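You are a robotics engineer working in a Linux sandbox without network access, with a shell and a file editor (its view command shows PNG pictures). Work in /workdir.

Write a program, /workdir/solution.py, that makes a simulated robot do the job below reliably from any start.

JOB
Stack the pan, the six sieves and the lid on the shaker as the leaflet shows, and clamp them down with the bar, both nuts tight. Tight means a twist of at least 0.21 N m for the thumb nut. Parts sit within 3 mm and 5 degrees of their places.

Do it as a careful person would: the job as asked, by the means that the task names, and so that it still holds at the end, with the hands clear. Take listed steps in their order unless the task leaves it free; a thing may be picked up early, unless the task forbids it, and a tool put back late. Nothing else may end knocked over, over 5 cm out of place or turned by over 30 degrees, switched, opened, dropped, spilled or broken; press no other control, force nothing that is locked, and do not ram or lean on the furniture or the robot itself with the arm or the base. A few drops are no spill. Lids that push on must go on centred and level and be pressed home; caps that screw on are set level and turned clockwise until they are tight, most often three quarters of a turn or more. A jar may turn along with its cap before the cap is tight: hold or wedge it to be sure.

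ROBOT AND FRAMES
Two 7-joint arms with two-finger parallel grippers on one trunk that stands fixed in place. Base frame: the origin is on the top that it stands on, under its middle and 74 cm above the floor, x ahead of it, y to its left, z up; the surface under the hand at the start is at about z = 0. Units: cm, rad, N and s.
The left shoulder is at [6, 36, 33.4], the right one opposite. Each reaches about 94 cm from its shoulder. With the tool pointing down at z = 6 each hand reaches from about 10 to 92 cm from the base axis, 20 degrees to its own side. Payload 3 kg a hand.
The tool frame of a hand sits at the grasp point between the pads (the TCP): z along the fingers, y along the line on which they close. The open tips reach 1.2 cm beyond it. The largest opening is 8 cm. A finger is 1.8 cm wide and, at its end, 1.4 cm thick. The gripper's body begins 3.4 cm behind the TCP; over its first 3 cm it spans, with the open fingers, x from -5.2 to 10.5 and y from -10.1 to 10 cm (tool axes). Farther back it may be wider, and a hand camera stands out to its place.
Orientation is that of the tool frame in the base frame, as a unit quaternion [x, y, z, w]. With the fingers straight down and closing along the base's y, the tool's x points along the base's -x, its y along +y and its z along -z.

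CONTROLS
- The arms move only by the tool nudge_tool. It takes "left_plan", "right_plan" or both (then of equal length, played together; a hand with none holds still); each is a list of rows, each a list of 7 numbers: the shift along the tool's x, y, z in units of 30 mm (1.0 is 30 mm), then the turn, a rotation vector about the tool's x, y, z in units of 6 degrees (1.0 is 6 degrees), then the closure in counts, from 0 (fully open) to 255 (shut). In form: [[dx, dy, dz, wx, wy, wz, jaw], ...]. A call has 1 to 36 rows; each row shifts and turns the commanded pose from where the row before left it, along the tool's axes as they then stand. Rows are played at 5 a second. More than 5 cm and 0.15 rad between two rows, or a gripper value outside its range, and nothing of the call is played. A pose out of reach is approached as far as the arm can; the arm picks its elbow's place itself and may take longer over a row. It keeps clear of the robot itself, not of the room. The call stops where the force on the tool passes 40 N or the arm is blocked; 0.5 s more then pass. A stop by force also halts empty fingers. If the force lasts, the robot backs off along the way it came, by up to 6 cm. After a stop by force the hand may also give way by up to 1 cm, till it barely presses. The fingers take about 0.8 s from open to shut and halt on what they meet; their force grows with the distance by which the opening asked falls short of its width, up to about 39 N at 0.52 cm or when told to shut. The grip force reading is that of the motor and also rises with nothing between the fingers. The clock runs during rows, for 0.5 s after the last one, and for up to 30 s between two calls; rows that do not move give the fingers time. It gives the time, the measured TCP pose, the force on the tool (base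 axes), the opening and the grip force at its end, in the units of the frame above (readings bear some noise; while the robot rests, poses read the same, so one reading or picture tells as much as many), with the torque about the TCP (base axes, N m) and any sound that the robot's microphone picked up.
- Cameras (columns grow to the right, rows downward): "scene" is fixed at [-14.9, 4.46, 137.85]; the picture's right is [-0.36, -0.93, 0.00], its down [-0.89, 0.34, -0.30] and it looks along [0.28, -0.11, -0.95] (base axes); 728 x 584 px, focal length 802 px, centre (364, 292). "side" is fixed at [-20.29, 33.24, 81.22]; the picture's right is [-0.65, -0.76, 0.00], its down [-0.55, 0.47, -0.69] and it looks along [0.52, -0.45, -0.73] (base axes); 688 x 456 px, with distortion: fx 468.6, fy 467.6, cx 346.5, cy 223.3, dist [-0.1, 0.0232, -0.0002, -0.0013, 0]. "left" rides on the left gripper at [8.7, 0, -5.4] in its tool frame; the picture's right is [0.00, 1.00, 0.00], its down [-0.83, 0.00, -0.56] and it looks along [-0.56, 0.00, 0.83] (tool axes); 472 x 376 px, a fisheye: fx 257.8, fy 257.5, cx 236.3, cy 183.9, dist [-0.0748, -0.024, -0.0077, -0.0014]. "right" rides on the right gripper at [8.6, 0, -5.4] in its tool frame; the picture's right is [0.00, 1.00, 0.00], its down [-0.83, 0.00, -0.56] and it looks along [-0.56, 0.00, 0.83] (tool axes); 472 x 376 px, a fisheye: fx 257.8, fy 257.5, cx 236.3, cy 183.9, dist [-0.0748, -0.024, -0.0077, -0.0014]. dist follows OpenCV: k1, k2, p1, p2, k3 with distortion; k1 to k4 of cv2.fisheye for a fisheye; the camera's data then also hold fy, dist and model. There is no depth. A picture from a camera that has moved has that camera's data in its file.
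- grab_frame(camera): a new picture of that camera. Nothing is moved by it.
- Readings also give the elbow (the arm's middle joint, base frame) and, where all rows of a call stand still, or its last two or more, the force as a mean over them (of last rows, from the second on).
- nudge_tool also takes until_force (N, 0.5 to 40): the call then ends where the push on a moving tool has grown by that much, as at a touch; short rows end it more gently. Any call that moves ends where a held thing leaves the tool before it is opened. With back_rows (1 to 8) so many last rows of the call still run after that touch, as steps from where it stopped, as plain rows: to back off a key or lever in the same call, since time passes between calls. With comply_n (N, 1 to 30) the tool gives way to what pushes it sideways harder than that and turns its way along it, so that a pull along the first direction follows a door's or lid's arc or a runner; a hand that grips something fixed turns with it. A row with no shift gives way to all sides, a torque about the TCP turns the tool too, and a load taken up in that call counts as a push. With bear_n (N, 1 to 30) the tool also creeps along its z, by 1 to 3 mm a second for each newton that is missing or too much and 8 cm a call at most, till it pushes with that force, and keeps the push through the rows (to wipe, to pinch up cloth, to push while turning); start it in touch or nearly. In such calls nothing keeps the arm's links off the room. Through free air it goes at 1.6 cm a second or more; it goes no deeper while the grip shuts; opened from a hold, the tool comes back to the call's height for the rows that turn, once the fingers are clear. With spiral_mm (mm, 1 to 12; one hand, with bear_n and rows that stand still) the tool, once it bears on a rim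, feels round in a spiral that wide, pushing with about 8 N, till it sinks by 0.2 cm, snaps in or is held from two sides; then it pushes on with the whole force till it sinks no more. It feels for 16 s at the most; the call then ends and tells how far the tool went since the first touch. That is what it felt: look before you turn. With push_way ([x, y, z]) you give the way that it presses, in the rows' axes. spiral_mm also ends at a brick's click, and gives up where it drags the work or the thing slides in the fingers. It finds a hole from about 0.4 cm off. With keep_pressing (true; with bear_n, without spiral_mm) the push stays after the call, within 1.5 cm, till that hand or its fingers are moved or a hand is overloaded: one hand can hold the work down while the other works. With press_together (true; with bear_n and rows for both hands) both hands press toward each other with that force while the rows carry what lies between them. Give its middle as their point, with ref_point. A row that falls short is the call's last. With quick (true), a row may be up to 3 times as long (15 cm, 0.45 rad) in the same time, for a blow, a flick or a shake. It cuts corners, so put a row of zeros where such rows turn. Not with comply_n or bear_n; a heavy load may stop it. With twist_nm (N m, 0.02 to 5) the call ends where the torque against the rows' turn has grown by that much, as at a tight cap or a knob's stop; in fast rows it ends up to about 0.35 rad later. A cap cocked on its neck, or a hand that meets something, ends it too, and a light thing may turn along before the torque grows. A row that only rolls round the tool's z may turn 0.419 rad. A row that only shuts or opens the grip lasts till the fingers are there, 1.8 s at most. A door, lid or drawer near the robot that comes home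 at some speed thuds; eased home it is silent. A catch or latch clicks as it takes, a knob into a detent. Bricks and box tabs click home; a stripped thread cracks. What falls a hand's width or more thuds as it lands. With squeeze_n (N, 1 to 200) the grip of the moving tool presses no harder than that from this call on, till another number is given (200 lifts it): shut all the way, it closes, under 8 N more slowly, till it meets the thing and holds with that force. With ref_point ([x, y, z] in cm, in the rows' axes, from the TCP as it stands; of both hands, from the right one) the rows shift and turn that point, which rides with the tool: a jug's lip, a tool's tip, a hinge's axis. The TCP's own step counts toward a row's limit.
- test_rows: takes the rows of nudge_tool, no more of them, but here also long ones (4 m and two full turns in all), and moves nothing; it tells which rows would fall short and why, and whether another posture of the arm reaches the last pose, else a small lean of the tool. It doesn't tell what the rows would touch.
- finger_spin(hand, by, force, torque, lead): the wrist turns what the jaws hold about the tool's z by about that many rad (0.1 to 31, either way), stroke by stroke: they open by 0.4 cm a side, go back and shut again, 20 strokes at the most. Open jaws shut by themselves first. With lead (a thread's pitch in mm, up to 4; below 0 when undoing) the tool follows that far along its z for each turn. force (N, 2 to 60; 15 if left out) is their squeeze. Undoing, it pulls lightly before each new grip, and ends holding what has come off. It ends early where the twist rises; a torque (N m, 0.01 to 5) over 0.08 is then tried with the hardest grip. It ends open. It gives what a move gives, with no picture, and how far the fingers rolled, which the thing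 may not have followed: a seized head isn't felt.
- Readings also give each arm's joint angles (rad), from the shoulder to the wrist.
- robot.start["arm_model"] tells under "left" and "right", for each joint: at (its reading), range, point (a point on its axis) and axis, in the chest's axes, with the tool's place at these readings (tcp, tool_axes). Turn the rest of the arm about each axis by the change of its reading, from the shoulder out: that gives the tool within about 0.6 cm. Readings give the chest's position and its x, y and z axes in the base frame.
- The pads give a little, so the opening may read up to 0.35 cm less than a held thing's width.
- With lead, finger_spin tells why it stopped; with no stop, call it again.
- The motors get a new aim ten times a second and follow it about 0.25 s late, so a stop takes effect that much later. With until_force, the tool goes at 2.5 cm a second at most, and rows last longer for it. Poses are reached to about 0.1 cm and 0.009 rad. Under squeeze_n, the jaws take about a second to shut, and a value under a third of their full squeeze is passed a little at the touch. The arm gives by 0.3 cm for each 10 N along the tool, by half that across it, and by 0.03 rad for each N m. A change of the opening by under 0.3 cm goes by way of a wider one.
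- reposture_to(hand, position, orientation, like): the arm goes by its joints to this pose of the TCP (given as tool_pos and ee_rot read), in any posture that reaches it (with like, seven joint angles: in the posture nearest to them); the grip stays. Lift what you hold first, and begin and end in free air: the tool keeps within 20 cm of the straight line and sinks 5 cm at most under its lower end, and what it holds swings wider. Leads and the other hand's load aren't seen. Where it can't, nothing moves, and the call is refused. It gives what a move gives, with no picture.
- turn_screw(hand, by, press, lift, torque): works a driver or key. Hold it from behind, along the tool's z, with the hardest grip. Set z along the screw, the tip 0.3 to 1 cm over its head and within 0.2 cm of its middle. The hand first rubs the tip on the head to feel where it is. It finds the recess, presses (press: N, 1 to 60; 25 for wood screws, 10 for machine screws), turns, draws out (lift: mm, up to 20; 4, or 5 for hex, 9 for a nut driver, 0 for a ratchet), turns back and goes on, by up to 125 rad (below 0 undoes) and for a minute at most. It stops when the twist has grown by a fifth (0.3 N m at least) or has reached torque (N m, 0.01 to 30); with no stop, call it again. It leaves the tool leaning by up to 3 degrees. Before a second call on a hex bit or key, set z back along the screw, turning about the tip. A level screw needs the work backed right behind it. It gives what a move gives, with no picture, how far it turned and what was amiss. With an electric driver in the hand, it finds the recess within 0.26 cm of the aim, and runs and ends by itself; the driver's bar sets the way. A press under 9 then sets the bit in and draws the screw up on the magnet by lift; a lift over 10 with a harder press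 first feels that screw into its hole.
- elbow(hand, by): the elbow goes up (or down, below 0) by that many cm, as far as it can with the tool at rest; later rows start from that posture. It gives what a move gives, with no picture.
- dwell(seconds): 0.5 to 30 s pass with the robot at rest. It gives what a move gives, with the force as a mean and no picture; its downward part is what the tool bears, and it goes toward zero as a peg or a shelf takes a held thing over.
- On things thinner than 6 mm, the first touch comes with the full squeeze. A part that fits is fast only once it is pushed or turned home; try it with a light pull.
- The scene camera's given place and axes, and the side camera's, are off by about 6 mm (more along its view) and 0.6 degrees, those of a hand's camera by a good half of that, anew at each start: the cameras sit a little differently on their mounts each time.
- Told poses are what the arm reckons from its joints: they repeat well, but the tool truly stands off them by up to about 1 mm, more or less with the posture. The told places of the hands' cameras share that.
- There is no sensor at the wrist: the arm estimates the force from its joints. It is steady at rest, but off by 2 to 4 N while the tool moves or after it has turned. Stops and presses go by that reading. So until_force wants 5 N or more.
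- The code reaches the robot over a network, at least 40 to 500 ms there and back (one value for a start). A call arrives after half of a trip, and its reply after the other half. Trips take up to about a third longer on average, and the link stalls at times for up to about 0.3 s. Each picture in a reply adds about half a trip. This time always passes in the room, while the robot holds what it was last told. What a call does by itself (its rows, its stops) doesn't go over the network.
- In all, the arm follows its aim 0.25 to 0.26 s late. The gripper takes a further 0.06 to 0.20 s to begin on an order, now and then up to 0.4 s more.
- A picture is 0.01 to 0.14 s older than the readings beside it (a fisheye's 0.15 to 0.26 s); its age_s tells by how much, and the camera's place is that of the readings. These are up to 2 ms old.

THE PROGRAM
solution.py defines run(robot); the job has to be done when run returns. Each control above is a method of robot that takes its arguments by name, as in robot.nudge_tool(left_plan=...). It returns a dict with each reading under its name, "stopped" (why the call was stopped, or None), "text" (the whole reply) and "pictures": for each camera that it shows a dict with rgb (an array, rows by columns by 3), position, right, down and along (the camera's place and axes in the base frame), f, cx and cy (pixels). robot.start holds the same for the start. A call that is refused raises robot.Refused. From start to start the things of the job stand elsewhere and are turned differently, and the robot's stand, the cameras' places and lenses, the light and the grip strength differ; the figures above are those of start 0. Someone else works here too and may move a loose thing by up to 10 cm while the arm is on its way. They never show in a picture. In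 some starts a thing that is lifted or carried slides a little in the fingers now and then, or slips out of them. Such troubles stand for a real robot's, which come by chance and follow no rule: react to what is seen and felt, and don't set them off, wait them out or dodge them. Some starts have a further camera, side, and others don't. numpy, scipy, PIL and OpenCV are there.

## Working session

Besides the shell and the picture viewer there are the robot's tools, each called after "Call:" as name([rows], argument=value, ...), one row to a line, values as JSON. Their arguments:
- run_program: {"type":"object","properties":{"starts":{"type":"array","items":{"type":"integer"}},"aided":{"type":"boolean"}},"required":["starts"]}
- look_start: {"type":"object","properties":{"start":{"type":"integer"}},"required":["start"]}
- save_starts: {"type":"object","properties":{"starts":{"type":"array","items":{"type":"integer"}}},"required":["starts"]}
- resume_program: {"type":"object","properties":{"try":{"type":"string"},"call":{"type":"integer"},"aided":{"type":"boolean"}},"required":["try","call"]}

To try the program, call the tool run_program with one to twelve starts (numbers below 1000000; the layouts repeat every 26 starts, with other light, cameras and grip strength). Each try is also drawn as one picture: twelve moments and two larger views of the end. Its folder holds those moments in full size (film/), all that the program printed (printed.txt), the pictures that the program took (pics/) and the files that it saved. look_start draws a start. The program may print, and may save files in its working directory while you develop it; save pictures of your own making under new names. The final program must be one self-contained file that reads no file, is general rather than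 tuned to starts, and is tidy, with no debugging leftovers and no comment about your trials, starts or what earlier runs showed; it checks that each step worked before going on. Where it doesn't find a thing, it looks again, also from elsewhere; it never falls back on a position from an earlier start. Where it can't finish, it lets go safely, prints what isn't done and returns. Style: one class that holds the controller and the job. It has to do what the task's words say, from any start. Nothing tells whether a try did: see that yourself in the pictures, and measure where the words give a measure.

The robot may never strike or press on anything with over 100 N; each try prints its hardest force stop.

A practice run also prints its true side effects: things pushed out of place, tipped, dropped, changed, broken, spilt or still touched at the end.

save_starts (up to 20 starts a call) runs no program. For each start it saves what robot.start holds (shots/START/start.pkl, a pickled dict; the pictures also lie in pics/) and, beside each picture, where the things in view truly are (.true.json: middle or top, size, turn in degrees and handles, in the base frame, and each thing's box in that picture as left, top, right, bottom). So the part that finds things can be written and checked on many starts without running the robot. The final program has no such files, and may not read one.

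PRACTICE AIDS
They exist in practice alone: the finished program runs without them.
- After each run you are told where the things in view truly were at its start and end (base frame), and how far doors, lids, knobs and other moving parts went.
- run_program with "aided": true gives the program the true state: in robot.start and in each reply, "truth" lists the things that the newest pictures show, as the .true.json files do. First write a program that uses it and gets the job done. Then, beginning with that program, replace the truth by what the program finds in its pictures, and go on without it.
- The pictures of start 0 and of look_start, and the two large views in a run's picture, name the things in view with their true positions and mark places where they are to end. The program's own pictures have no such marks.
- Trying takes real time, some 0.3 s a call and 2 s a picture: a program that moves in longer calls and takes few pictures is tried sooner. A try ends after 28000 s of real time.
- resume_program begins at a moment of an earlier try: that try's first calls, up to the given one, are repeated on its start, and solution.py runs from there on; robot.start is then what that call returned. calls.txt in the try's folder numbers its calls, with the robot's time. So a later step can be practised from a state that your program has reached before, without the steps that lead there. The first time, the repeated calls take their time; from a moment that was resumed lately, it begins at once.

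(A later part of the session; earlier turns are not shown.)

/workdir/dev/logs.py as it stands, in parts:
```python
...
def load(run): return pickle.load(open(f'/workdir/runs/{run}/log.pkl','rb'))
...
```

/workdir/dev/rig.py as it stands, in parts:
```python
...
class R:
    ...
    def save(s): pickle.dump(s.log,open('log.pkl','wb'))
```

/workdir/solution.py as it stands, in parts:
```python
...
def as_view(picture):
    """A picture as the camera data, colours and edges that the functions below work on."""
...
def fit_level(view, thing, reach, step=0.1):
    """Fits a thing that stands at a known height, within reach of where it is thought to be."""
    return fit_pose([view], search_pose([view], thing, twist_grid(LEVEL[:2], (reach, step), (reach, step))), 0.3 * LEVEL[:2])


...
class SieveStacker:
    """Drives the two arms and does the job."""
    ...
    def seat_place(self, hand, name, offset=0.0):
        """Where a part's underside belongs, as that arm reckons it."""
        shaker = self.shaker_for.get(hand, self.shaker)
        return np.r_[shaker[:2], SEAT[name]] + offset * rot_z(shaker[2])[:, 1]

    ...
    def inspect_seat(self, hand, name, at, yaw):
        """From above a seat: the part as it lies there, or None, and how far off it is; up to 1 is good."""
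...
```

```bash
cd /workdir; ls runs/055_start226; cat runs/055_start226/printed.txt; ls runs/055_start226/pics | wc -l; grep -n -i "reposture\|left the tool\|slip\|stop" runs/055_start226/calls.txt | head -60
```

```text
calls.txt
film
film.png
pics
printed.txt
solution.py
The sieve slipped out of the right hand.
Stopped: the red does not sit right on the shaker. Not done: red, lid, bar, nut, nut.
164
1:1 2.4 s reposture_to
2:2 4.7 s reposture_to
4:4 10.4 s reposture_to
5:5 12.3 s reposture_to
7:7 14.3 s reposture_to
9:9 18.2 s reposture_to
10:10 21.7 s reposture_to
12:12 23.6 s reposture_to
14:14 26.4 s reposture_to
20:20 34.6 s reposture_to
21:21 36.8 s reposture_to
22:22 38.7 s reposture_to
23:23 40.5 s reposture_to
25:25 43.5 s reposture_to
27:27 46.3 s reposture_to
29:29 49.4 s reposture_to
31:31 82.4 s reposture_to
32:32 85.3 s reposture_to
33:33 88.0 s reposture_to
43:43 109.2 s reposture_to
54:54 126.5 s reposture_to
55:55 128.7 s reposture_to
56:56 131.6 s reposture_to
57:57 134.4 s reposture_to
67:67 152.0 s reposture_to
68:68 154.4 s reposture_to
75:75 172.6 s reposture_to
85:85 191.0 s reposture_to
96:96 207.9 s reposture_to
106:106 224.3 s reposture_to
107:107 226.4 s reposture_to
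124:124 251.4 s reposture_to
125:125 252.7 s reposture_to
135:135 269.2 s reposture_to
136:136 271.5 s reposture_to
184:184 341.7 s reposture_to
185:185 344.5 s reposture_to
195:195 363.4 s reposture_to
206:206 379.7 s reposture_to
207:207 381.7 s reposture_to
217:217 398.5 s reposture_to
218:218 400.4 s reposture_to
229:229 416.1 s reposture_to
230:230 417.9 s reposture_to
231:231 420.7 s reposture_to
240:240 444.1 s reposture_to
249:249 461.5 s reposture_to
258:258 477.8 s reposture_to
259:259 480.9 s reposture_to
261:261 486.0 s reposture_to
262:262 488.1 s reposture_to
264:264 493.7 s reposture_to
266:266 501.0 s reposture_to
267:267 502.8 s reposture_to
269:269 516.9 s reposture_to
278:278 534.9 s reposture_to
284:284 548.0 s reposture_to
288:288 558.1 s reposture_to
289:289 560.9 s reposture_to
291:291 566.0 s reposture_to
```

View /workdir/runs/055_start226/film.png

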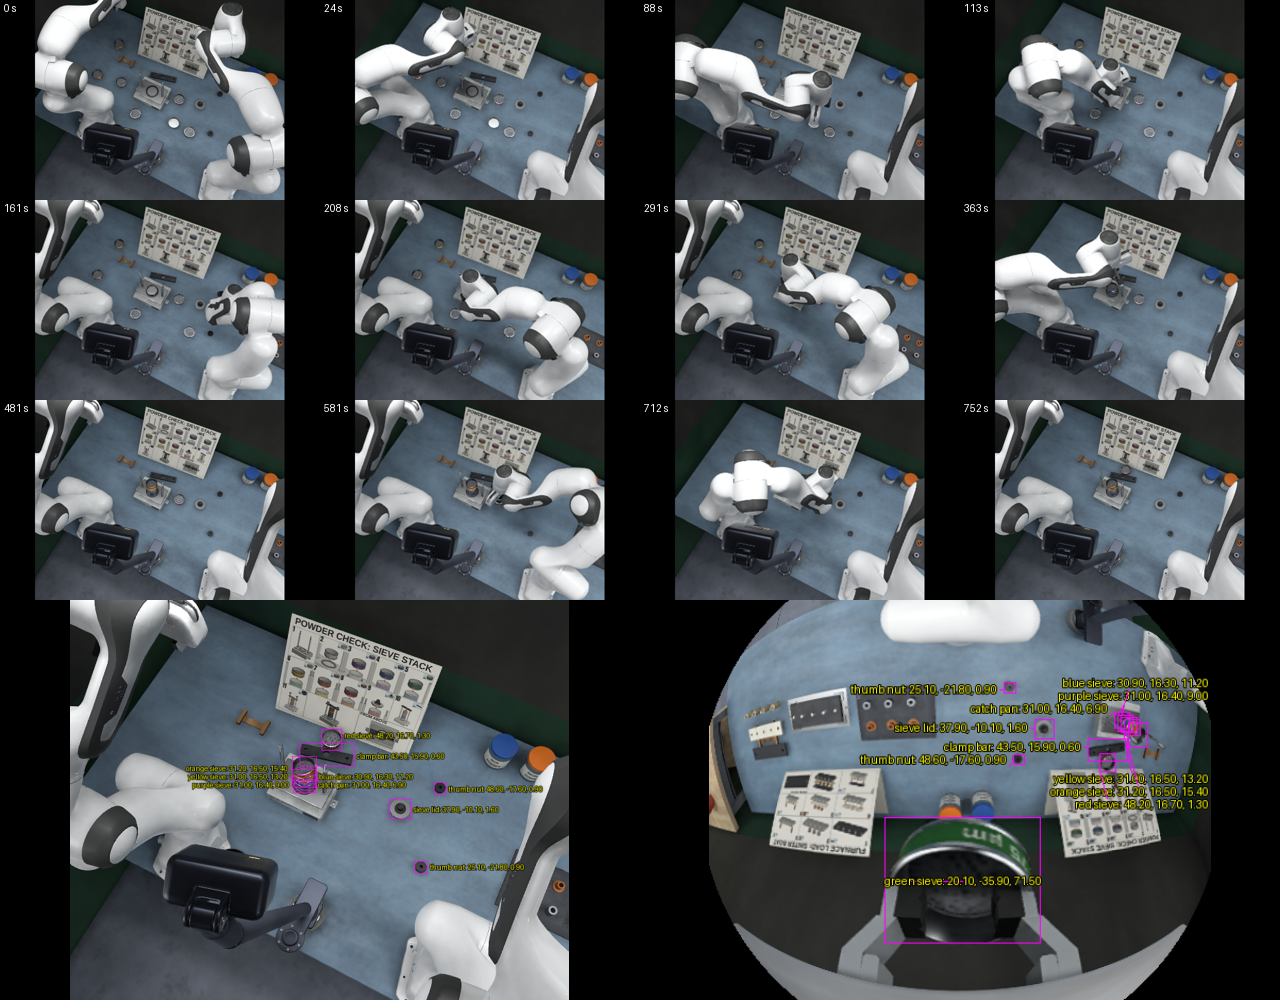

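```bash
cd /workdir; sed -n 104,200p runs/055_start226/calls.txt | cut -c1-150; ls runs/055_start226/pics | grep png | tr '\n' ' '
```

```text
104 221.6 s nudge_tool
105 222.9 s nudge_tool
106 224.3 s reposture_to
107 226.4 s reposture_to
108 228.7 s nudge_tool
109 228.9 s grab_frame
110 230.3 s nudge_tool
111 231.2 s nudge_tool
112 233.2 s nudge_tool
113 234.1 s nudge_tool
114 234.9 s nudge_tool
115 237.3 s nudge_tool
116 238.2 s nudge_tool
117 239.1 s nudge_tool
118 242.3 s nudge_tool
119 243.8 s nudge_tool
120 245.5 s nudge_tool
121 246.4 s nudge_tool
122 246.6 s grab_frame
123 248.4 s nudge_tool
124 251.4 s reposture_to
125 252.7 s reposture_to
126 253.8 s nudge_tool
127 254.0 s grab_frame
128 257.4 s nudge_tool
129 257.6 s grab_frame
130 260.6 s nudge_tool
131 262.7 s nudge_tool
132 264.5 s nudge_tool
133 266.0 s nudge_tool
134 267.7 s nudge_tool
135 269.2 s reposture_to
136 271.5 s reposture_to
137 272.8 s nudge_tool
138 273.1 s grab_frame
139 274.6 s nudge_tool
140 275.5 s nudge_tool
141 278.1 s nudge_tool
142 279.0 s nudge_tool
143 279.9 s nudge_tool
144 282.4 s nudge_tool
145 283.3 s nudge_tool
146 284.2 s nudge_tool
147 286.0 s nudge_tool
148 286.9 s nudge_tool
149 287.8 s nudge_tool
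150 290.8 s nudge_tool
151 292.4 s nudge_tool
152 294.1 s nudge_tool
153 294.9 s nudge_tool
154 295.1 s grab_frame
155 296.2 s nudge_tool
156 298.3 s nudge_tool
157 300.1 s nudge_tool
158 302.2 s nudge_tool
159 303.3 s nudge_tool
160 303.5 s grab_frame
161 304.9 s nudge_tool
162 305.8 s nudge_tool
163 308.5 s nudge_tool
164 309.4 s nudge_tool
165 310.3 s nudge_tool
166 312.9 s nudge_tool
167 314.0 s nudge_tool
168 315.8 s nudge_tool
169 316.7 s nudge_tool
170 316.9 s grab_frame
171 318.0 s nudge_tool
172 320.1 s nudge_tool
173 321.7 s nudge_tool
174 323.6 s nudge_tool
175 324.7 s nudge_tool
176 324.9 s grab_frame
177 326.1 s nudge_tool
178 328.0 s nudge_tool
179 333.7 s nudge_tool
180 335.2 s nudge_tool
181 336.2 s nudge_tool
182 336.4 s grab_frame
183 338.1 s nudge_tool
184 341.7 s reposture_to
185 344.5 s reposture_to
186 346.2 s nudge_tool
187 346.4 s grab_frame
188 350.4 s nudge_tool
189 350.6 s grab_frame
190 353.7 s nudge_tool
191 355.8 s nudge_tool
192 357.6 s nudge_tool
193 359.1 s nudge_tool
194 361.2 s nudge_tool
195 363.4 s reposture_to
196 364.8 s nudge_tool
197 365.0 s grab_frame
198 366.4 s nudge_tool
199 367.3 s nudge_tool
200 371.3 s nudge_tool
000_left.png 000_right.png 000_scene.png 000_side.png 003_scene.png 007_left.png 009_left.png 013_left.png 016_left.png 019_left.png 022_left.png 030_right.png 032_right.png 035_right.png 037_right.png 044_left.png 047_left.png 057_left.png 066_left.png 075_right.png 077_right.png 087_right.png 097_right.png 099_right.png 108_right.png 116_right.png 121_right.png 123_right.png 133_right.png 148_right.png 153_right.png 155_right.png 165_right.png 183_right.png 189_right.png 200_right.png 206_right.png 213_right.png 219_left.png 221_left.png 230_left.png 237_left.png 243_left.png 245_left.png 254_left.png 262_left.png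 269_right.png 271_right.png 278_right.png 281_right.png 288_right.png 290_right.png 298_scene.png 301_right.png 303_right.png 306_right.png 310_right.png 312_right.png 319_right.png 321_right.png 325_scene.png 326_left.png 327_right.png 330_left.png 336_right.png 339_right.png 343_scene.png 344_left.png 345_right.png 348_left.png 354_right.png 357_right.png 364_scene.png 367_right.png 369_right.png 374_left.png 381_right.png 383_right.png 393_left.png 396_left.png 405_left.png 412_left.png 
```

```bash
cd /workdir; grep -n "def \|^class " solution.py
```

```text
49:def rot_z(angle):
55:def rot_y(angle):
61:def rot_vec(vector):
65:def turn_between(axes, goal):
70:def tool_axes(yaw, lean=0.0):
75:def link_frames(hand, q):
88:def tool_pose(hand, q):
92:def within_limits(q, at_rest=False):
98:def postures(hand, point, axes):
125:def strain(q):
131:def follow(hand, q, shift, turn=(0, 0, 0), steps=8):
151:def hand_balls(opening):
156:def arm_balls(hand, q, tool_balls):
164:def solid(centre, half=(0, 0, 0), rounding=0.0, axes=np.eye(3)):
169:def distance(points, solids):
178:def ball_gaps(centres, radii, others, other_radii):
185:def back_along(way, point, axes, length=np.inf):
255:def shape_of(name):
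259:def held_as(shape, lean=0.0, shift=0.0):
266:def tool_for(load, at, axes):
272:def grip_pose(thing, grip):
279:def grip_goal(thing, grip):
284:def takes_hold(thing, goal):
290:def middle_of(thing):
295:def stands(thing):
302:def thing_solids(thing):
314:def load_balls(load):
321:def moves_freely(thing, shift, solids):
328:def shaker_solids(shaker):
336:def room_solids(shaker):
343:def pole_solids():
349:def leaflet_solid(foot, yaw):
367:def as_view(picture):
385:def edge_tensor(plain):
393:def softened(view):
398:def remounted(view, mount):
403:def project(view, points):
420:def sample(image, pixels, method=cv2.INTER_LINEAR):
425:def in_picture(view, points):
429:def sight_room(view, point, solids):
435:def on_sight(view, point, height):
441:def at_height(xy, z):
445:def kernel_grid(reach):
450:def mean_over(image, shape):
455:def find_ring(view):
497:def outline(shape, eye):
515:def edge_normals(view, points, tangents):
521:def edge_strength(view, pixels, normals):
528:def match_edges(view, points, tangents, reach):
540:def moved(thing, twist):
545:def seen_outline(view, thing):
555:def search_pose(views, thing, twists, penalties=0.0):
567:def twist_grid(freedoms, *ranges):
573:def fit_pose(views, thing, freedoms, reaches=(2.5, 1.5, 1.5)):
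587:        def misses(amounts):
602:def fit_level(view, thing, reach, step=0.1):
607:def fit_round(view, shape, centre):
616:def fit_bar(view, bar):
626:def fit_fallen(views, shape, centre):
648:def fit_fallen_bar(views, centre):
670:def fit_load(view, load, tcp, axes):
682:def as_shaker(place):
686:def calibrate(views, place, doubt):
719:def chroma(colours):
724:def tints(view, points):
735:def band_vote(view, thing):
751:def edge_field(view, height):
760:def contour_score(field, size, yaw=0.0):
771:def peaks(score, enough):
777:def rest_scores(view):
786:def spot_things(view, shows):
815:def spot_fallen(view, shape, site, taken):
828:def find_leaflet(view, shaker):
841:def same_thing(known, found):
848:def same_way(axes, old):
853:def name_thing(thing, vote, weight):
864:class Stuck(Exception):
868:class SieveStacker:
871:    def __init__(self, robot):
891:    def joints(self, hand):
894:    def pose(self, hand):
898:    def width(self, hand):
901:    def stopped_by(self, words):
906:    def obstacles(self, ignore=None, loose=True):
915:    def tool_balls(self, hand):
920:    def clearance(self, hand, q, solids, tool_balls, other_q=PARKED, slack=0.0):
938:    def approaches(self, goals, solids, tool_balls, lines=((0, 0, 0),)):
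977:    def line_is_free(self, hand, point, axes, ignore=None):
983:    def route(self, hand, goal, ceiling):
991:        def room(q):
994:        def upright(q):
1033:    def take_reply(self, hand, reply):
1039:    def nudge(self, hand, rows, **options):
1044:    def slide(self, hand, point, axes=None, step=3.5, turn_step=0.12, **options):
1058:    def set_opening(self, hand, opening, **options):
1062:    def swing(self, hand, q, halvings=2):
1074:    def travel(self, hand, goal):
1087:    def park(self, hand):
1090:    def reach(self, ways):
1109:    def view_ways(self, target, heights, hands, yaws):
1118:    def seat_place(self, hand, name, offset=0.0):
1123:    def seat_ways(self, hand, name, load, offset=0.0):
1132:    def seat_cost(self, hand, name, load, offset):
1140:    def grip_ways(self, thing, name, offset, direct):
1157:    def drag_ways(self, thing, name, offset):
1180:    def pick_ways(self, thing, name, offset):
1189:    def spot_ways(self, hand, name=None, offset=0.0):
1210:    def picture(self, camera):
1219:    def look(self, camera):
1224:    def note(self, view):
1229:        def blur(at):
1232:        def shows(at):
1258:    def knows(self, thing):
1261:    def forget(self, thing):
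1264:    def ring_views(self):
1274:    def locate_shaker(self):
1297:    def set_fixtures(self, leaflet):
1301:    def calibrate_hand(self, hand, leaflet):
1325:    def look_at(self, target, heights, yaws=range(0, 360, 30)):
1329:    def survey(self, thing):
1336:    def searches(self):
1351:    def read_bands(self):
1359:    def overviews(self, site):
1365:    def find_fallen(self, name, site):
1388:    def find(self, name):
1401:    def examine(self, hand, thing):
1413:    def grip(self, hand, thing, way):
1427:    def drag(self, hand, thing, way):
1438:    def take(self, thing, way):
1444:        def in_reach(back):
1466:    def check_load(self, hand, view):
1469:    def let_go(self, hand, opening):
1473:    def set_aside(self, hand, name=None, offset=0.0):
1498:    def lay_flat(self, hand):
1507:    def turn_over(self, giver):
1529:    def recover(self, name):
1553:    def fetch(self, name, offset):
1579:    def aim_at_seat(self, hand, name, offset, view):
1590:    def feel_for_seat(self, hand, point, clear, sunk):
1594:        def touch(shift):
1612:    def inspect_seat(self, hand, name, at, yaw):
1625:    def seat(self, hand, name, offset):
1672:    def spin(self, hand, rod, by, **options):
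1692:    def screw_down(self, hand, rod):
1707:    def wring(self, hand):
1725:    def install(self, name, offset):
1734:    def run(self):
1747:def run(robot):
```

```bash
cd /workdir; python3 - <<'E'
from PIL import Image, ImageDraw
n=[75,77,87,97,99,108,116,121,123,133,148,153,155,165,183,189,200,206,213,269]
W,H=354,282
im=Image.new('RGB',(W*5,H*4))
for i,k in enumerate(n):
    p=Image.open(f'runs/055_start226/pics/{k:03d}_right.png').resize((W,H))
    ImageDraw.Draw(p).text((4,4),str(k),fill='yellow')
    im.paste(p,((i%5)*W,(i//5)*H))
im.save('dev/m226.png')
E
sed -n 1399,1748p solution.py
```

```text
    # ------------------------------------------------------------ picking up and setting down

    def examine(self, hand, thing):
        """Measures a thing from close by; tells whether it is there, and what it was taken for."""
        name, view = thing["name"], self.look(hand)
        if not self.knows(thing) or thing["name"] != name:
            return False
        fit = fit_bar(view, thing) if name == "bar" else fit_level(view, thing, 0.6)
        if fit["match"] < 0.3:
            self.forget(thing)
            return False
        thing.update(at=fit["at"], axes=fit["axes"])
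        return True

    def grip(self, hand, thing, way):
        """From close above a thing: goes down and shuts the fingers on it; tells whether they hold it properly."""
        point, axes = grip_pose(thing, way)
        if not (self.slide(hand, *back_along(way, point, axes, 3.5))
                and self.slide(hand, point, axes, step=0.5, until_force=10)):
            return False
        self.set_opening(hand, 0, squeeze_n=SQUEEZE)
        if abs(self.width(hand) + 0.1 - SHAPES[thing["shape"]]["width"]) > 0.4:
            self.set_opening(hand, SHAPES[thing["shape"]]["opening"])
            return False
        tcp, axes = self.pose(hand)
        self.held[hand] = dict(way["load"], at=(thing["at"] - tcp) @ axes * [1, 0, 1], thing=thing)
        return True

    def drag(self, hand, thing, way):
        """From close above a thing: presses on its top, pulls it along and comes back a little higher."""
        point, axes = grip_pose(thing, way)
        self.slide(hand, *back_along(way, point, axes, 2))
        self.slide(hand, point - UP, axes, step=0.15, until_force=6)
        self.slide(hand, self.aim[hand][0] - 0.25 * UP)
        self.slide(hand, self.aim[hand][0] + way["pull"], step=0.55)
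        thing.update(at=thing["at"] + (self.pose(hand)[0] - point) * [1, 1, 0], misses=0, shifted=True)
        self.slide(hand, self.pose(hand)[0] + 1.5 * UP)
        self.slide(hand, point + 1.5 * UP)

    def take(self, thing, way):
        """From the top of a way: looks at the thing, grips it and lifts it; tells whether the hand then holds it."""
        hand, name = way["hand"], thing["name"]
        top, self.working = self.aim[hand], hand
        self.set_opening(hand, way["opening"])

        def in_reach(back):
            point, axes = grip_pose(thing, way)
            return (self.knows(thing) and thing["name"] == name and np.linalg.norm(point - way["point"]) < 3
                    and np.linalg.norm(turn_between(axes, way["axes"])) < 0.3
                    and self.line_is_free(hand, *back_along(way, point, axes, back), thing))

        if np.linalg.norm(way["back"]) > 10:
            self.look(hand)
        if in_reach(7):
            low = back_along(way, *grip_pose(thing, way), 7)
            if self.slide(hand, *low) and self.examine(hand, thing) and in_reach(0):
                low = back_along(way, *grip_pose(thing, way), 7)
                if "pull" in way:
                    self.drag(hand, thing, way)
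                elif self.grip(hand, thing, way):
                    self.forget(thing)
                else:
                    self.failed.append(way)
                self.slide(hand, *low, step=2)
            self.slide(hand, *top)
        return self.held[hand] is not None

    def check_load(self, hand, view):
        self.held[hand].update(fit_load(view, self.held[hand], *self.pose(hand)))

    def let_go(self, hand, opening):
        self.held[hand] = None
        self.set_opening(hand, opening)

    def set_aside(self, hand, name=None, offset=0.0):
        """Sets the load down on a free spot of the bench."""
        for _ in range(4):
            load = self.held[hand]
            way = load and self.reach(chain(self.spot_ways(hand, name, offset), self.spot_ways(hand)))
            if not way:
                continue
            self.check_load(hand, self.look(hand))
            point, axes = tool_for(load, way["at"], rot_z(way["yaw"]))
            if distance(way["at"] + 2 * UP, self.obstacles()) < SHAPES[load["shape"]]["radius"] + 1:
                continue
            top = self.aim[hand]
            self.slide(hand, point + 4.5 * UP, axes)
            self.slide(hand, point + 1.2 * UP, step=0.5, until_force=10)
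            self.slide(hand, point - 0.8 * UP, step=0.15, until_force=8)
            if self.held[hand]:
                self.let_go(hand, SHAPES[load["shape"]]["opening"])
                if load["shape"] == "bar on edge":
                    self.lay_flat(hand)
                if load["thing"].get("fallen"):
                    self.fell_at = way["at"]
                else:
                    self.things.append(dict(load["thing"], **way["thing"], shifted=True, misses=0))
            self.slide(hand, *top)

    def lay_flat(self, hand):
        """With the open fingers round the bar, which stands on its edge: tips it over to a free side."""
        point, axes = self.aim[hand]
        self.slide(hand, point + 1.2 * UP)
        for side in (axes[:, 1], -axes[:, 1]):
            if self.line_is_free(hand, point + 1.2 * UP + 3.5 * side, axes):
                self.slide(hand, point + 1.2 * UP + 3.5 * side, step=0.4, until_force=10)
                break

    def turn_over(self, giver):
        """Hands the load to the other hand, which grips it from its other side."""
        load, taker = self.held[giver], OTHER[giver]
        shape, facing = OTHER_SIDE[load["shape"]], rot_vec([np.pi / 2 * MIRROR[giver][0], 0, 0])
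        poses = [tool_for(load, HANDOVER, facing @ rot_z(spin)) for spin in np.radians(range(0, 360, 45))]
        goals = [dict(hand=giver, point=point, axes=axes, cost=0.0) for point, axes in poses]
        if not self.reach(self.approaches(goals, self.obstacles(), self.tool_balls(giver))):
            return
        tcp, tool = self.pose(giver)
        axes = tool @ load["axes"] @ rot_vec([np.pi, 0, 0])
        thing = dict(load["thing"], shape=shape, axes=axes, at=tcp + tool @ load["at"] - SHAPES[shape]["height"] * axes[:, 2])
        grip = dict(hand=taker, cost=0.0, load=held_as(shape), roll=0, floor=0, opening=SHAPES[shape]["opening"])
        back = 12 * axes[:, 2]
        goals = [grip_goal(dict(thing, at=thing["at"] + back), dict(grip, spin=spin)) for spin in (np.pi / 2, -np.pi / 2)]
        for way in islice(self.approaches(goals, self.obstacles(), hand_balls(8)), 4):
            if self.travel(taker, way["top"]):
                self.set_opening(taker, way["opening"])
                if self.grip(taker, thing, dict(way, back=back)):
                    self.let_go(giver, SHAPES[load["shape"]]["opening"])
                self.slide(taker, way["point"], step=2)
                break

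    def recover(self, name):
        """After a fall: a part that lies aslant, raised or on another side is set upright on the bench."""
        for _ in range(5):
            site, self.fell_at = self.fell_at, None
            thing = site is not None and self.find_fallen(name, site)
            if not thing:
                return
            self.things.append(thing)
            way, self.fell_at = self.reach(self.grip_ways(thing, name, 0.0, False)), thing["at"]
            self.forget(thing)
            if not way:
                continue
            hand, top = way["hand"], self.aim[way["hand"]]
            self.opening[hand] = way["opening"]
            if not self.grip(hand, thing, way):
                self.failed.append(way)
            self.slide(hand, *back_along(way, way["point"], way["axes"], 7), step=2)
            self.slide(hand, *top)
            if self.held[hand] and OTHER_SIDE.get(thing["shape"]) in UPRIGHT:
                self.turn_over(hand)
            for hand in HANDS:
                self.set_aside(hand)
        self.fell_at = None

    def fetch(self, name, offset):
        """Picks a part up so that it can go on to its seat, shifting it first where needed; returns the hand."""
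        misses = 0
        for _ in range(16):
            self.recover(name)
            thing = self.find(name)
            way = self.reach(self.pick_ways(thing, name, offset))
            if not way:
                thing["misses"] += 2
                self.survey(thing)
            elif not self.take(thing, way):
                thing["misses"] += 1
                misses += 1
                if misses > 1:
                    self.failed.append(way)
                if misses % 4 == 3 and self.fell_at is None:
                    self.forget(thing)
                    self.fell_at = thing["at"]
            elif way["direct"]:
                return way["hand"]
            else:
                self.set_aside(way["hand"], name, offset)
        raise Stuck(f"the {name} could not be picked up")

    # ------------------------------------------------------------ seating

    def aim_at_seat(self, hand, name, offset, view):
        """The seat's place: between the shaker's axis and the middle of what lies below, where that shows."""
        at = self.seat_place(hand, name, offset)
        if name in ("bar", "nut") or self.held[hand]["lean"]:
            return at
        below = as_shaker(self.shaker_for.get(hand, self.shaker))
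        if self.placed:
            below = dict(shape=shape_of(self.placed[-1]), at=self.seat_place(hand, self.placed[-1]), axes=np.eye(3))
        fit = fit_level(view, below, 0.3)
        return at + (fit["match"] > 0.4) * (fit["at"] - at) * [0.6, 0.6, 0]

    def feel_for_seat(self, hand, point, clear, sunk):
        """Lowers the load till it touches, and where that is too high, round about; tells whether it sank home."""
        heights = []

        def touch(shift):
            self.slide(hand, point + shift + clear * UP, step=1.0)
            if self.held[hand]:
                self.slide(hand, point + shift - UP, step=0.15, until_force=8)
            return self.pose(hand)[0][2] - point[2]

        for shift in FEELERS:
            heights.append(touch(shift))
            if not self.held[hand]:
                return False
            if heights[-1] < max(sunk, max(heights) - 0.3):
                return True
            clear = max(heights) + 0.6
            self.slide(hand, point + shift + clear * UP)
            if np.ptp(heights) > 0.3:
                break
        return touch(FEELERS[np.argmin(heights) if np.ptp(heights) > 0.3 else 0]) < sunk

    def inspect_seat(self, hand, name, at, yaw):
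        """From above a seat: the part as it lies there, or None, and how far off it is; up to 1 is good."""
        view = self.picture(hand)
        part = dict(shape=shape_of(name), at=at, axes=rot_z(yaw * (name == "bar")))
        lifts = twist_grid(np.eye(6)[:3], (1.2, 0.15), (1.2, 0.15), (0.6, 0.3)) + [0, 0, 0.6, 0, 0, 0]
        fits = [fit_pose([view], guess, np.diag([0.2, 0.2, 0.15, 0.04, 0.04, 0.02]))
                for guess in (fit_level(view, part, 0.3), search_pose([view], part, lifts))]
        fit = fits[1] if fits[1]["match"] > fits[0]["match"] + 0.05 else fits[0]
        if fit["match"] < 0.3:
            return None, np.inf
        off, tilt = fit["at"] - at, np.arccos(min(fit["axes"][2, 2], 1))
        return fit, max(np.hypot(*off[:2]) / 0.35, off[2] / 0.25, tilt / 0.055)

    def seat(self, hand, name, offset):
        """Takes the load to the shaker and seats it; tells whether it sits right, or else is to be fetched anew.

        A part that looks wrong, or that was not felt to sink in the first time, is gripped and lowered again.
        """
        load = self.held[hand]
        way = self.reach(self.seat_ways(hand, name, load, offset))
        if not way:
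            return False
        top, over, clear = self.aim[hand], way["point"] + min(7, way["back"][2]) * UP, CLEAR.get(name, 1.3)
        for attempt in range(4):
            at, sank, fast = self.seat_place(hand, name, offset), False, False
            self.slide(hand, over)
            if self.held[hand]:
                view = self.picture(hand)
                self.check_load(hand, view)
                at = self.aim_at_seat(hand, name, offset, view)
                point, axes = tool_for(self.held[hand], at, rot_z(way["yaw"]))
                self.slide(hand, point + clear * UP, axes)
                sank = self.feel_for_seat(hand, point, clear, SUNK.get(name, 0.16))
            if name == "nut" and self.held[hand]:
                fast = self.screw_down(hand, at[:2])
            self.let_go(hand, SHAPES[load["shape"]]["width"] + 1.2)
            self.slide(hand, self.aim[hand][0] * [1, 1, 0] + over * UP, step=1.5)
            self.slide(hand, over, way["axes"])
            part, fault = self.inspect_seat(hand, name, at, way["yaw"])
            seated = fast if name == "nut" else fault < (1.7 if sank else 1.0)
            if part is None or (seated and (sank or fast or attempt)):
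                self.fell_at = None if seated else at
                self.slide(hand, *top)
                return seated
            again = dict(way, load=held_as(load["shape"], load["lean"], load["shift"]), spin=way["yaw"],
                         roll=0, floor=0, opening=0)
            if attempt == 3 or not self.grip(hand, dict(load["thing"], at=part["at"], axes=np.eye(3)), again):
                break
            self.slide(hand, self.aim[hand][0] + (clear + 0.5) * UP, step=0.3, until_force=15)
            if self.state["stopped"] and self.held[hand]:
                self.let_go(hand, SHAPES[load["shape"]]["width"] + 1.2)
                break
        self.slide(hand, self.aim[hand][0] * [1, 1, 0] + over * UP)
        self.slide(hand, *top)
        if not seated:
            raise Stuck(f"the {name} does not sit right on the shaker")
        return True

    # ------------------------------------------------------------ the nuts

    def spin(self, hand, rod, by, **options):
        """Spins a nut with the fingers and rolls the open hand back; returns the turn and whether the nut resisted.

        A hand that has strayed from the rod comes back to it from above.
        """
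        wrist, (start, axes) = self.joints(hand)[6], self.aim[hand]
        self.state = self.robot.finger_spin(hand=hand, by=by, force=15, lead=np.sign(by) * NUT_PITCH, **options)
        turn, resisted = abs(self.state["fingers rolled"]), self.stopped_by("torque")
        point, rolled = self.aim[hand] = self.pose(hand)
        strayed = np.linalg.norm(point[:2] - rod) > 0.6
        self.let_go(hand, SHAPES["nut"]["opening"])
        if strayed:
            self.slide(hand, np.r_[point[:2], STUD_TOP + 3.5], step=1.0)
            point = np.r_[rod, STUD_TOP + 3.5]
        self.slide(hand, point, rolled @ rot_z((wrist - self.joints(hand)[6]) * MIRROR[hand][6] / 2))
        self.slide(hand, point, axes)
        if strayed:
            self.slide(hand, np.r_[rod, start[2]], step=0.3, until_force=10)
        return turn, resisted

    def screw_down(self, hand, rod):
        """Runs a nut down the rod at that place (x, y); tells whether it is tight. One that jams is undone."""
        turned = 0.0
        for _ in range(6):
            turn, resisted = self.spin(hand, rod, 20, torque=0.3)
            turned += turn
            if resisted and turned < NUT_RUN:
                self.spin(hand, rod, -turned - 4)
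                break
            if (resisted or turned > NUT_OVERRUN) and self.wring(hand) > TIGHT:
                return True
            if not (turn or resisted):
                break
        return False

    def wring(self, hand):
        """Turns a nut with the hardest grip, asking less of each stroke; returns the twist that it withstood."""
        point, axes = np.r_[self.aim[hand][0][:2], NUT_HOME + SHAPES["nut"]["grip"]], self.aim[hand][1]
        if not within_limits(follow(hand, self.joints(hand)[None], (0, 0, 0), STROKE * axes[:, 2])).all():
            axes = axes @ rot_z(-STROKE)
        for twist in TWISTS:
            self.slide(hand, point, axes)
            self.set_opening(hand, 0, squeeze_n=200)
            gripped = abs(self.width(hand) - SHAPES["nut"]["width"]) < 0.4
            rode_over = gripped and self.slide(hand, point, axes @ rot_z(STROKE), turn_step=0.05, twist_nm=twist)
            withstood = self.stopped_by("torque")
            self.set_opening(hand, SHAPES["nut"]["opening"])
            if not rode_over:
                return twist * withstood
        return 0.0

    # ------------------------------------------------------------ the job

    def install(self, name, offset):
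        for _ in range(6):
            hand = self.fetch(name, offset)
            if self.seat(hand, name, offset):
                self.placed.append(name)
                return
            self.set_aside(hand, name, offset)
        raise Stuck(f"the {name} could not be brought to its seat")

    def run(self):
        try:
            self.locate_shaker()
            for name, offset in STEPS:
                self.install(name, offset)
            print("The stack is built and clamped.")
        except (Stuck, self.robot.Refused) as trouble:
            print(f"Stopped: {trouble}. Not done: {', '.join(name for name, _ in STEPS[len(self.placed):])}.")
        for hand in HANDS:
            self.set_aside(hand)
            self.park(hand)


def run(robot):
    SieveStacker(robot).run()
```

View /workdir/dev/m226.png

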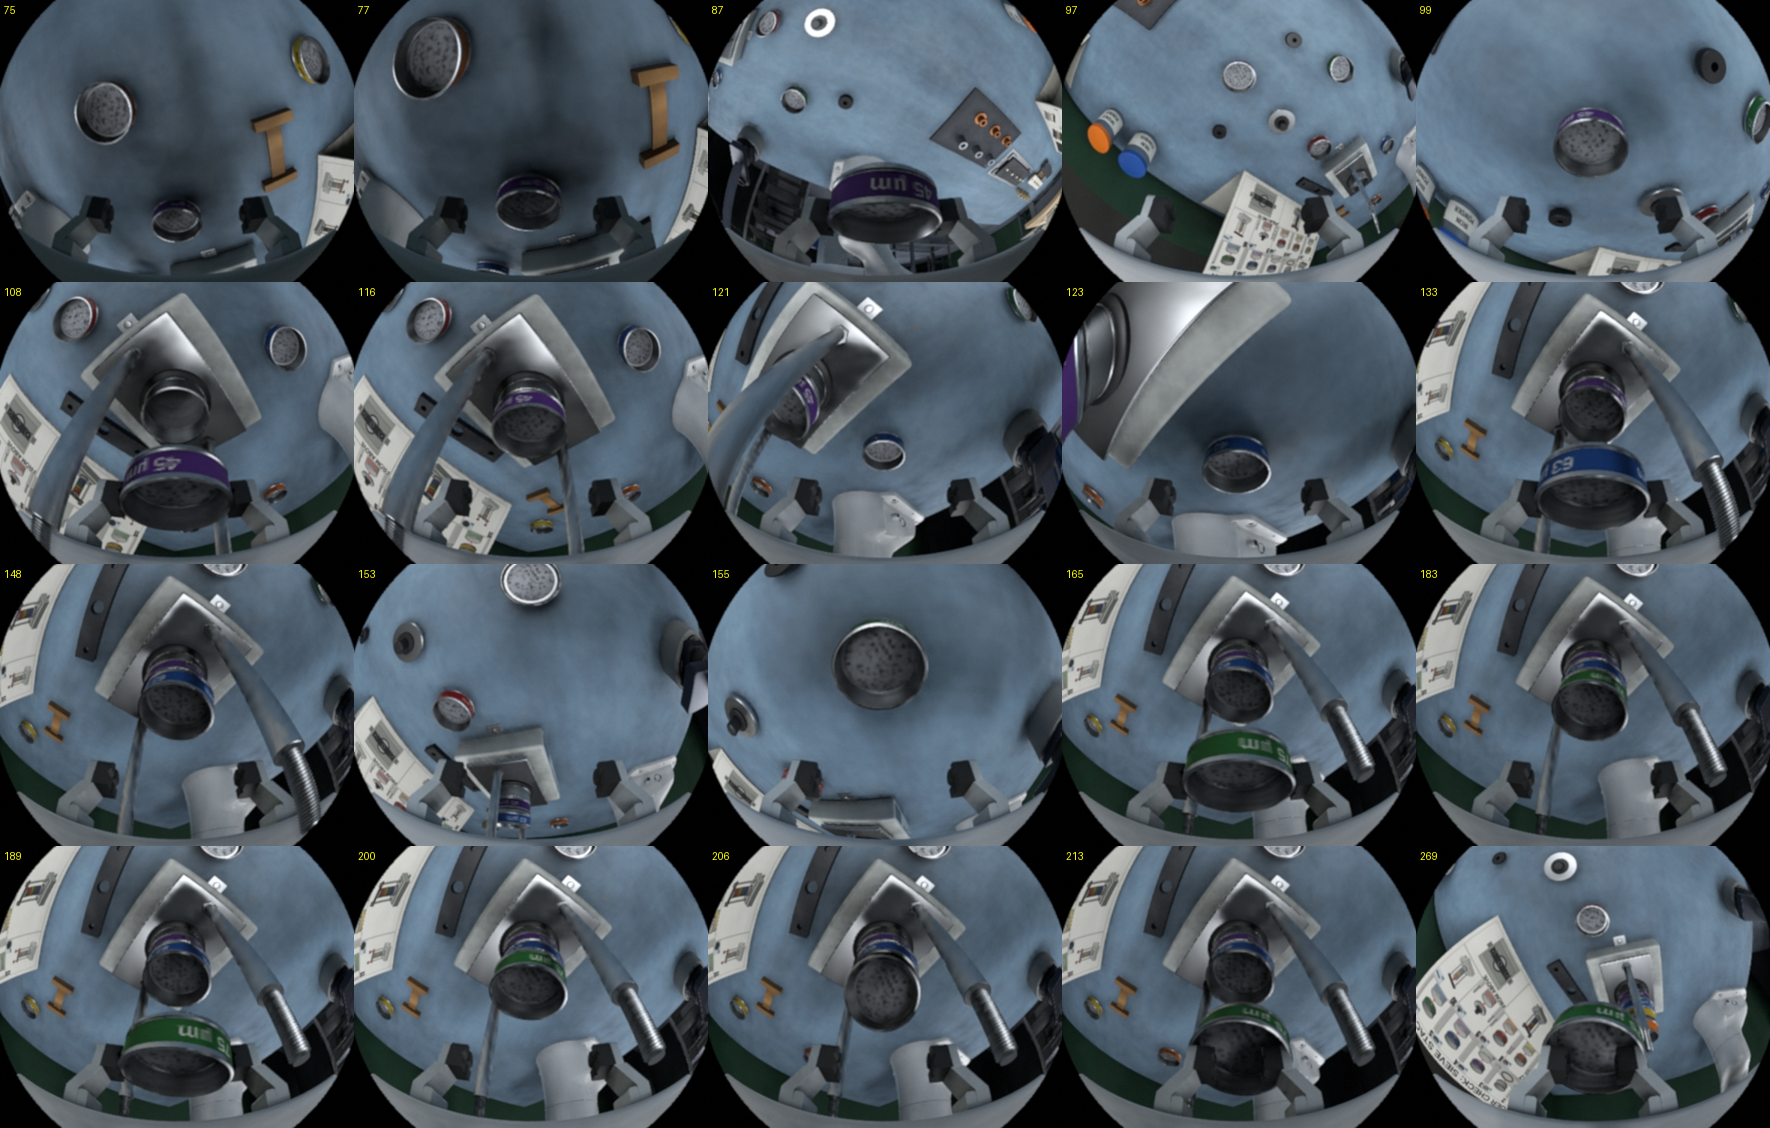

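```bash
cd /workdir; sed -n 1030,1062p solution.py; sed -n 668,681p solution.py; grep -n "^CLEAR\|^SUNK\|^FEELERS\|\"sieve\":" -A1 solution.py | head -20; python3 - <<'E'
import json
for k in (165,183,189,200,206,213):
    d=json.load(open(f'runs/055_start226/pics/{k:03d}_right.json')); print(k,{a:d[a] for a in d if a in('position','age_s','clock')})
E
grep -n "let_go(hand, SHAPES\[load\[\"shape\"\]\]\[\"width\"\]" src/*; cat mk.sh
```

```text
    # ------------------------------------------------------------ moves

    def take_reply(self, hand, reply):
        self.state = reply
        if self.held[hand] and (self.stopped_by("left the tool") or self.width(hand) < 0.5):
            print(f"The {self.held[hand]['shape']} slipped out of the {hand} hand.")
            self.held[hand], self.fell_at = None, self.pose(hand)[0]

    def nudge(self, hand, rows, **options):
        jaw = 255 if self.opening[hand] == 0 else round(255 * (1 - self.opening[hand] / 8))
        plan = [[float(v) for v in row] + [jaw] for row in rows]
        self.take_reply(hand, self.robot.nudge_tool(**{hand + "_plan": plan}, **options))

    def slide(self, hand, point, axes=None, step=3.5, turn_step=0.12, **options):
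        """Moves the tool in a straight line; tells whether it got there."""
        start, start_axes = self.aim[hand]
        axes = start_axes if axes is None else axes
        shift, turn = point - start, turn_between(start_axes, axes)
        count = int(min(35, max(np.linalg.norm(shift) / step, np.linalg.norm(turn) / turn_step))) + 1
        passed = rot_vec(np.outer(np.arange(count) / count, turn)) @ start_axes
        self.nudge(hand, np.c_[shift @ passed / 3, turn @ passed / np.radians(6)] / count, **options)
        now, now_axes = self.pose(hand)
        there = (not self.state["stopped"] and np.linalg.norm(now - point) < 0.6
                 and np.linalg.norm(turn_between(now_axes, axes)) < 0.05)
        self.aim[hand] = (np.array(point, float), axes) if there else (now, now_axes)
        return there

    def set_opening(self, hand, opening, **options):
        self.opening[hand] = opening
        self.nudge(hand, np.zeros((1, 6)), **options)

    def swing(self, hand, q, halvings=2):


def fit_load(view, load, tcp, axes):
    """The load as it lies in the fingers now: it may have slid, most likely toward their tips, and tipped."""
    expected = dict(shape=load["shape"], at=tcp + axes @ load["at"], axes=axes @ load["axes"])
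    shifts, tip = np.c_[axes.T, np.zeros((3, 3))], np.r_[np.cross(axes[:, 1], expected["at"] - tcp), axes[:, 1]]
    amounts = twist_grid(np.eye(3), (0.6, 0.1), (1.0, 0.1), (0.24, 0.03))
    slid = search_pose([view], expected, amounts @ [shifts[0], shifts[2], tip], abs(amounts) @ [0.15, 0.03, 0.15])
    kept, slid = (fit_pose([view], thing, np.r_[0.04 * shifts, [0.01 * tip]], (2, 1.5)) for thing in (expected, slid))
    if slid["match"] < max(kept["match"] + 0.1, 0.35):
        return dict(load, match=kept["match"])
    return dict(load, at=(slid["at"] - tcp) @ axes * [1, 0, 1], axes=axes.T @ slid["axes"], match=slid["match"])


207:    "sieve": dict(radius=2.95, height=2.5, width=5.85, grip=2.1, opening=7.7),
208-    "lid": dict(radius=2.95, height=3.2, width=1.8, grip=2.8, opening=4.5),
--
245:CLEAR, SUNK = {"bar": 3.7, "nut": 1.8}, {"nut": 0.45}
246:FEELERS = np.r_[np.zeros((1, 3)), 0.2 * rot_z(np.radians([0, 180, 90, 270]))[:, :, 0],
247-                0.38 * rot_z(np.radians([45, 135, 225, 315, 0, 90, 180, 270]))[:, :, 0]]
--
479:    "sieve": [(2.79, 2.43, NEAR, 0), (2.94, 2.13, NEAR, 0), (2.91, 0.75, NEAR, 0), (2.96, 2.44, FAR, 0), (2.75, 0.7, FAR, 0)],
480-    "lid": [(2.88, 1.02, NEAR, 0), (1.55, 0.94, NEAR, 0), (0.94, 3.02, NEAR, 0),
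165 {'position': [35.94, 9.38, 26.14], 'age_s': 0.186}
183 {'position': [35.91, 9.33, 26.07], 'age_s': 0.164}
189 {'position': [35.98, 9.36, 26.16], 'age_s': 0.177}
200 {'position': [35.89, 9.36, 26.16], 'age_s': 0.189}
206 {'position': [35.91, 9.31, 26.17], 'age_s': 0.164}
213 {'position': [35.93, 9.42, 26.11], 'age_s': 0.167}
src/p_job.py:250:            self.let_go(hand, SHAPES[load["shape"]]["width"] + 1.2)
src/p_job.py:265:                self.let_go(hand, SHAPES[load["shape"]]["width"] + 1.2)
#!/bin/bash
cd /workdir; cat src/[a-y]_*.py > solution.py
for f in "$@"; do cat dev/$f.py >> solution.py; done
python -c "import ast;ast.parse(open('/workdir/solution.py').read())"
```

```bash
cd /workdir; sed -n 365,384p solution.py; sed -n 600,606p solution.py; sed -n 1118,1122p solution.py; sed -n 1210,1218p solution.py; cat > dev/t226.py <<'E'
import sys, json, glob, numpy as np
sys.path.insert(0,'/workdir')
from PIL import Image
import solution as S
def load(run,k,cam):
    d=json.load(open(f'/workdir/runs/{run}/pics/{k:03d}_{cam}.json'))
    d['rgb']=np.array(Image.open(f'/workdir/runs/{run}/pics/{k:03d}_{cam}.png').convert('RGB'))
    return S.as_view(d)
me=S.SieveStacker.__new__(S.SieveStacker)
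me.shaker=np.array([31.0,16.45,0,0.0]); me.shaker_for={}
for k,name in [(116,'purple'),(108,'purple'),(148,'blue'),(133,'blue'),(165,'green'),(183,'green'),(189,'green'),(200,'green'),(206,'green'),(213,'green')]:
    v=load('055_start226',k,'right'); me.picture=lambda h:v
    at=me.seat_place('right',name)
    fit,fault=me.inspect_seat('right',name,at,0.0)
    low=S.fit_level(v,dict(shape='sieve',at=at-2*S.UP,axes=np.eye(3)),0.3)
    print(k,name,at.round(2),fit and (round(fit['match'],2),(fit['at']-at).round(2)),round(fault,2),'below',round(low['match'],2))
E
timeout 60 python3 dev/t226.py
```

```text
def as_view(picture):
    """A picture as the camera data, colours and edges that the functions below work on."""
    rgb = picture["rgb"].astype(np.float32)
    height, width = rgb.shape[:2]
    red, green, blue = np.moveaxis(rgb, 2, 0)
    view = dict(origin=np.array(picture["position"], float), model=picture.get("model"), dist=picture.get("dist"),
                axes=np.stack([picture["right"], picture["down"], picture["along"]], 1),
                focal=np.array([picture["f"], picture.get("fy", picture["f"])]),
                centre=np.array([picture["cx"], picture["cy"]]), usable=np.zeros((height, width), np.float32), rgb=rgb,
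                plain=np.dstack([(red + green + blue) / 3, 1.5 * (blue - red), 1.5 * (green - (red + blue) / 2)]))
    view["edges"] = edge_tensor(view["plain"])
    view["usable"][2:-2, 2:-2] = 1
    if view["model"] == "fisheye":
        v, u = np.mgrid[:height, :width]
        view["usable"] *= (np.hypot(u - width / 2, v - height / 2) < 0.48 * width) & (v < 0.9 * height)
    return view




def fit_level(view, thing, reach, step=0.1):
    """Fits a thing that stands at a known height, within reach of where it is thought to be."""
    return fit_pose([view], search_pose([view], thing, twist_grid(LEVEL[:2], (reach, step), (reach, step))), 0.3 * LEVEL[:2])


    def seat_place(self, hand, name, offset=0.0):
        """Where a part's underside belongs, as that arm reckons it."""
        shaker = self.shaker_for.get(hand, self.shaker)
        return np.r_[shaker[:2], SEAT[name]] + offset * rot_z(shaker[2])[:, 1]

    def picture(self, camera):
        """A new view from a camera, with the solids that may block it."""
        view = remounted(as_view(self.robot.grab_frame(camera=camera)["pictures"][camera]), self.mounts[camera])
        view["arms"] = [solid((6, y, 0), (0, 0, 12), 8.0) for y in (36, -36)]
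        for hand in HANDS:
            centres, radii, _ = arm_balls(hand, self.joints(hand), self.tool_balls(hand))
            view["arms"] += [solid(centre, rounding=radius) for centre, radius in zip(centres, radii)]
        return view

116 purple [31.   16.45  7.7 ] (0.38, array([0.09, 0.07, 0.02])) 0.34 below 0.4
108 purple [31.   16.45  7.7 ] (0.36, array([-0.31, -0.23, -0.08])) 1.1 below 0.42
148 blue [31.   16.45  9.7 ] (0.4, array([-0.47,  0.33, -0.11])) 1.64 below 0.38
133 blue [31.   16.45  9.7 ] (0.33, array([ 0.31,  0.  , -0.06])) 0.89 below 0.36
165 green [31.   16.45 11.7 ] (0.33, array([ 0.22, -0.22,  0.06])) 0.89 below 0.4
183 green [31.   16.45 11.7 ] (0.5, array([-0.25,  0.27,  0.29])) 1.17 below 0.41
189 green [31.   16.45 11.7 ] (0.36, array([ 0.01, -0.27, -0.09])) 0.76 below 0.38
200 green [31.   16.45 11.7 ] (0.48, array([-0.1 ,  0.33,  0.05])) 1.04 below 0.34
206 green [31.   16.45 11.7 ] (0.38, array([-0.04,  0.17,  0.  ])) 0.51 below 0.32
213 green [31.   16.45 11.7 ] (0.39, array([ 0.01, -0.22,  0.02])) 0.76 below 0.4
```

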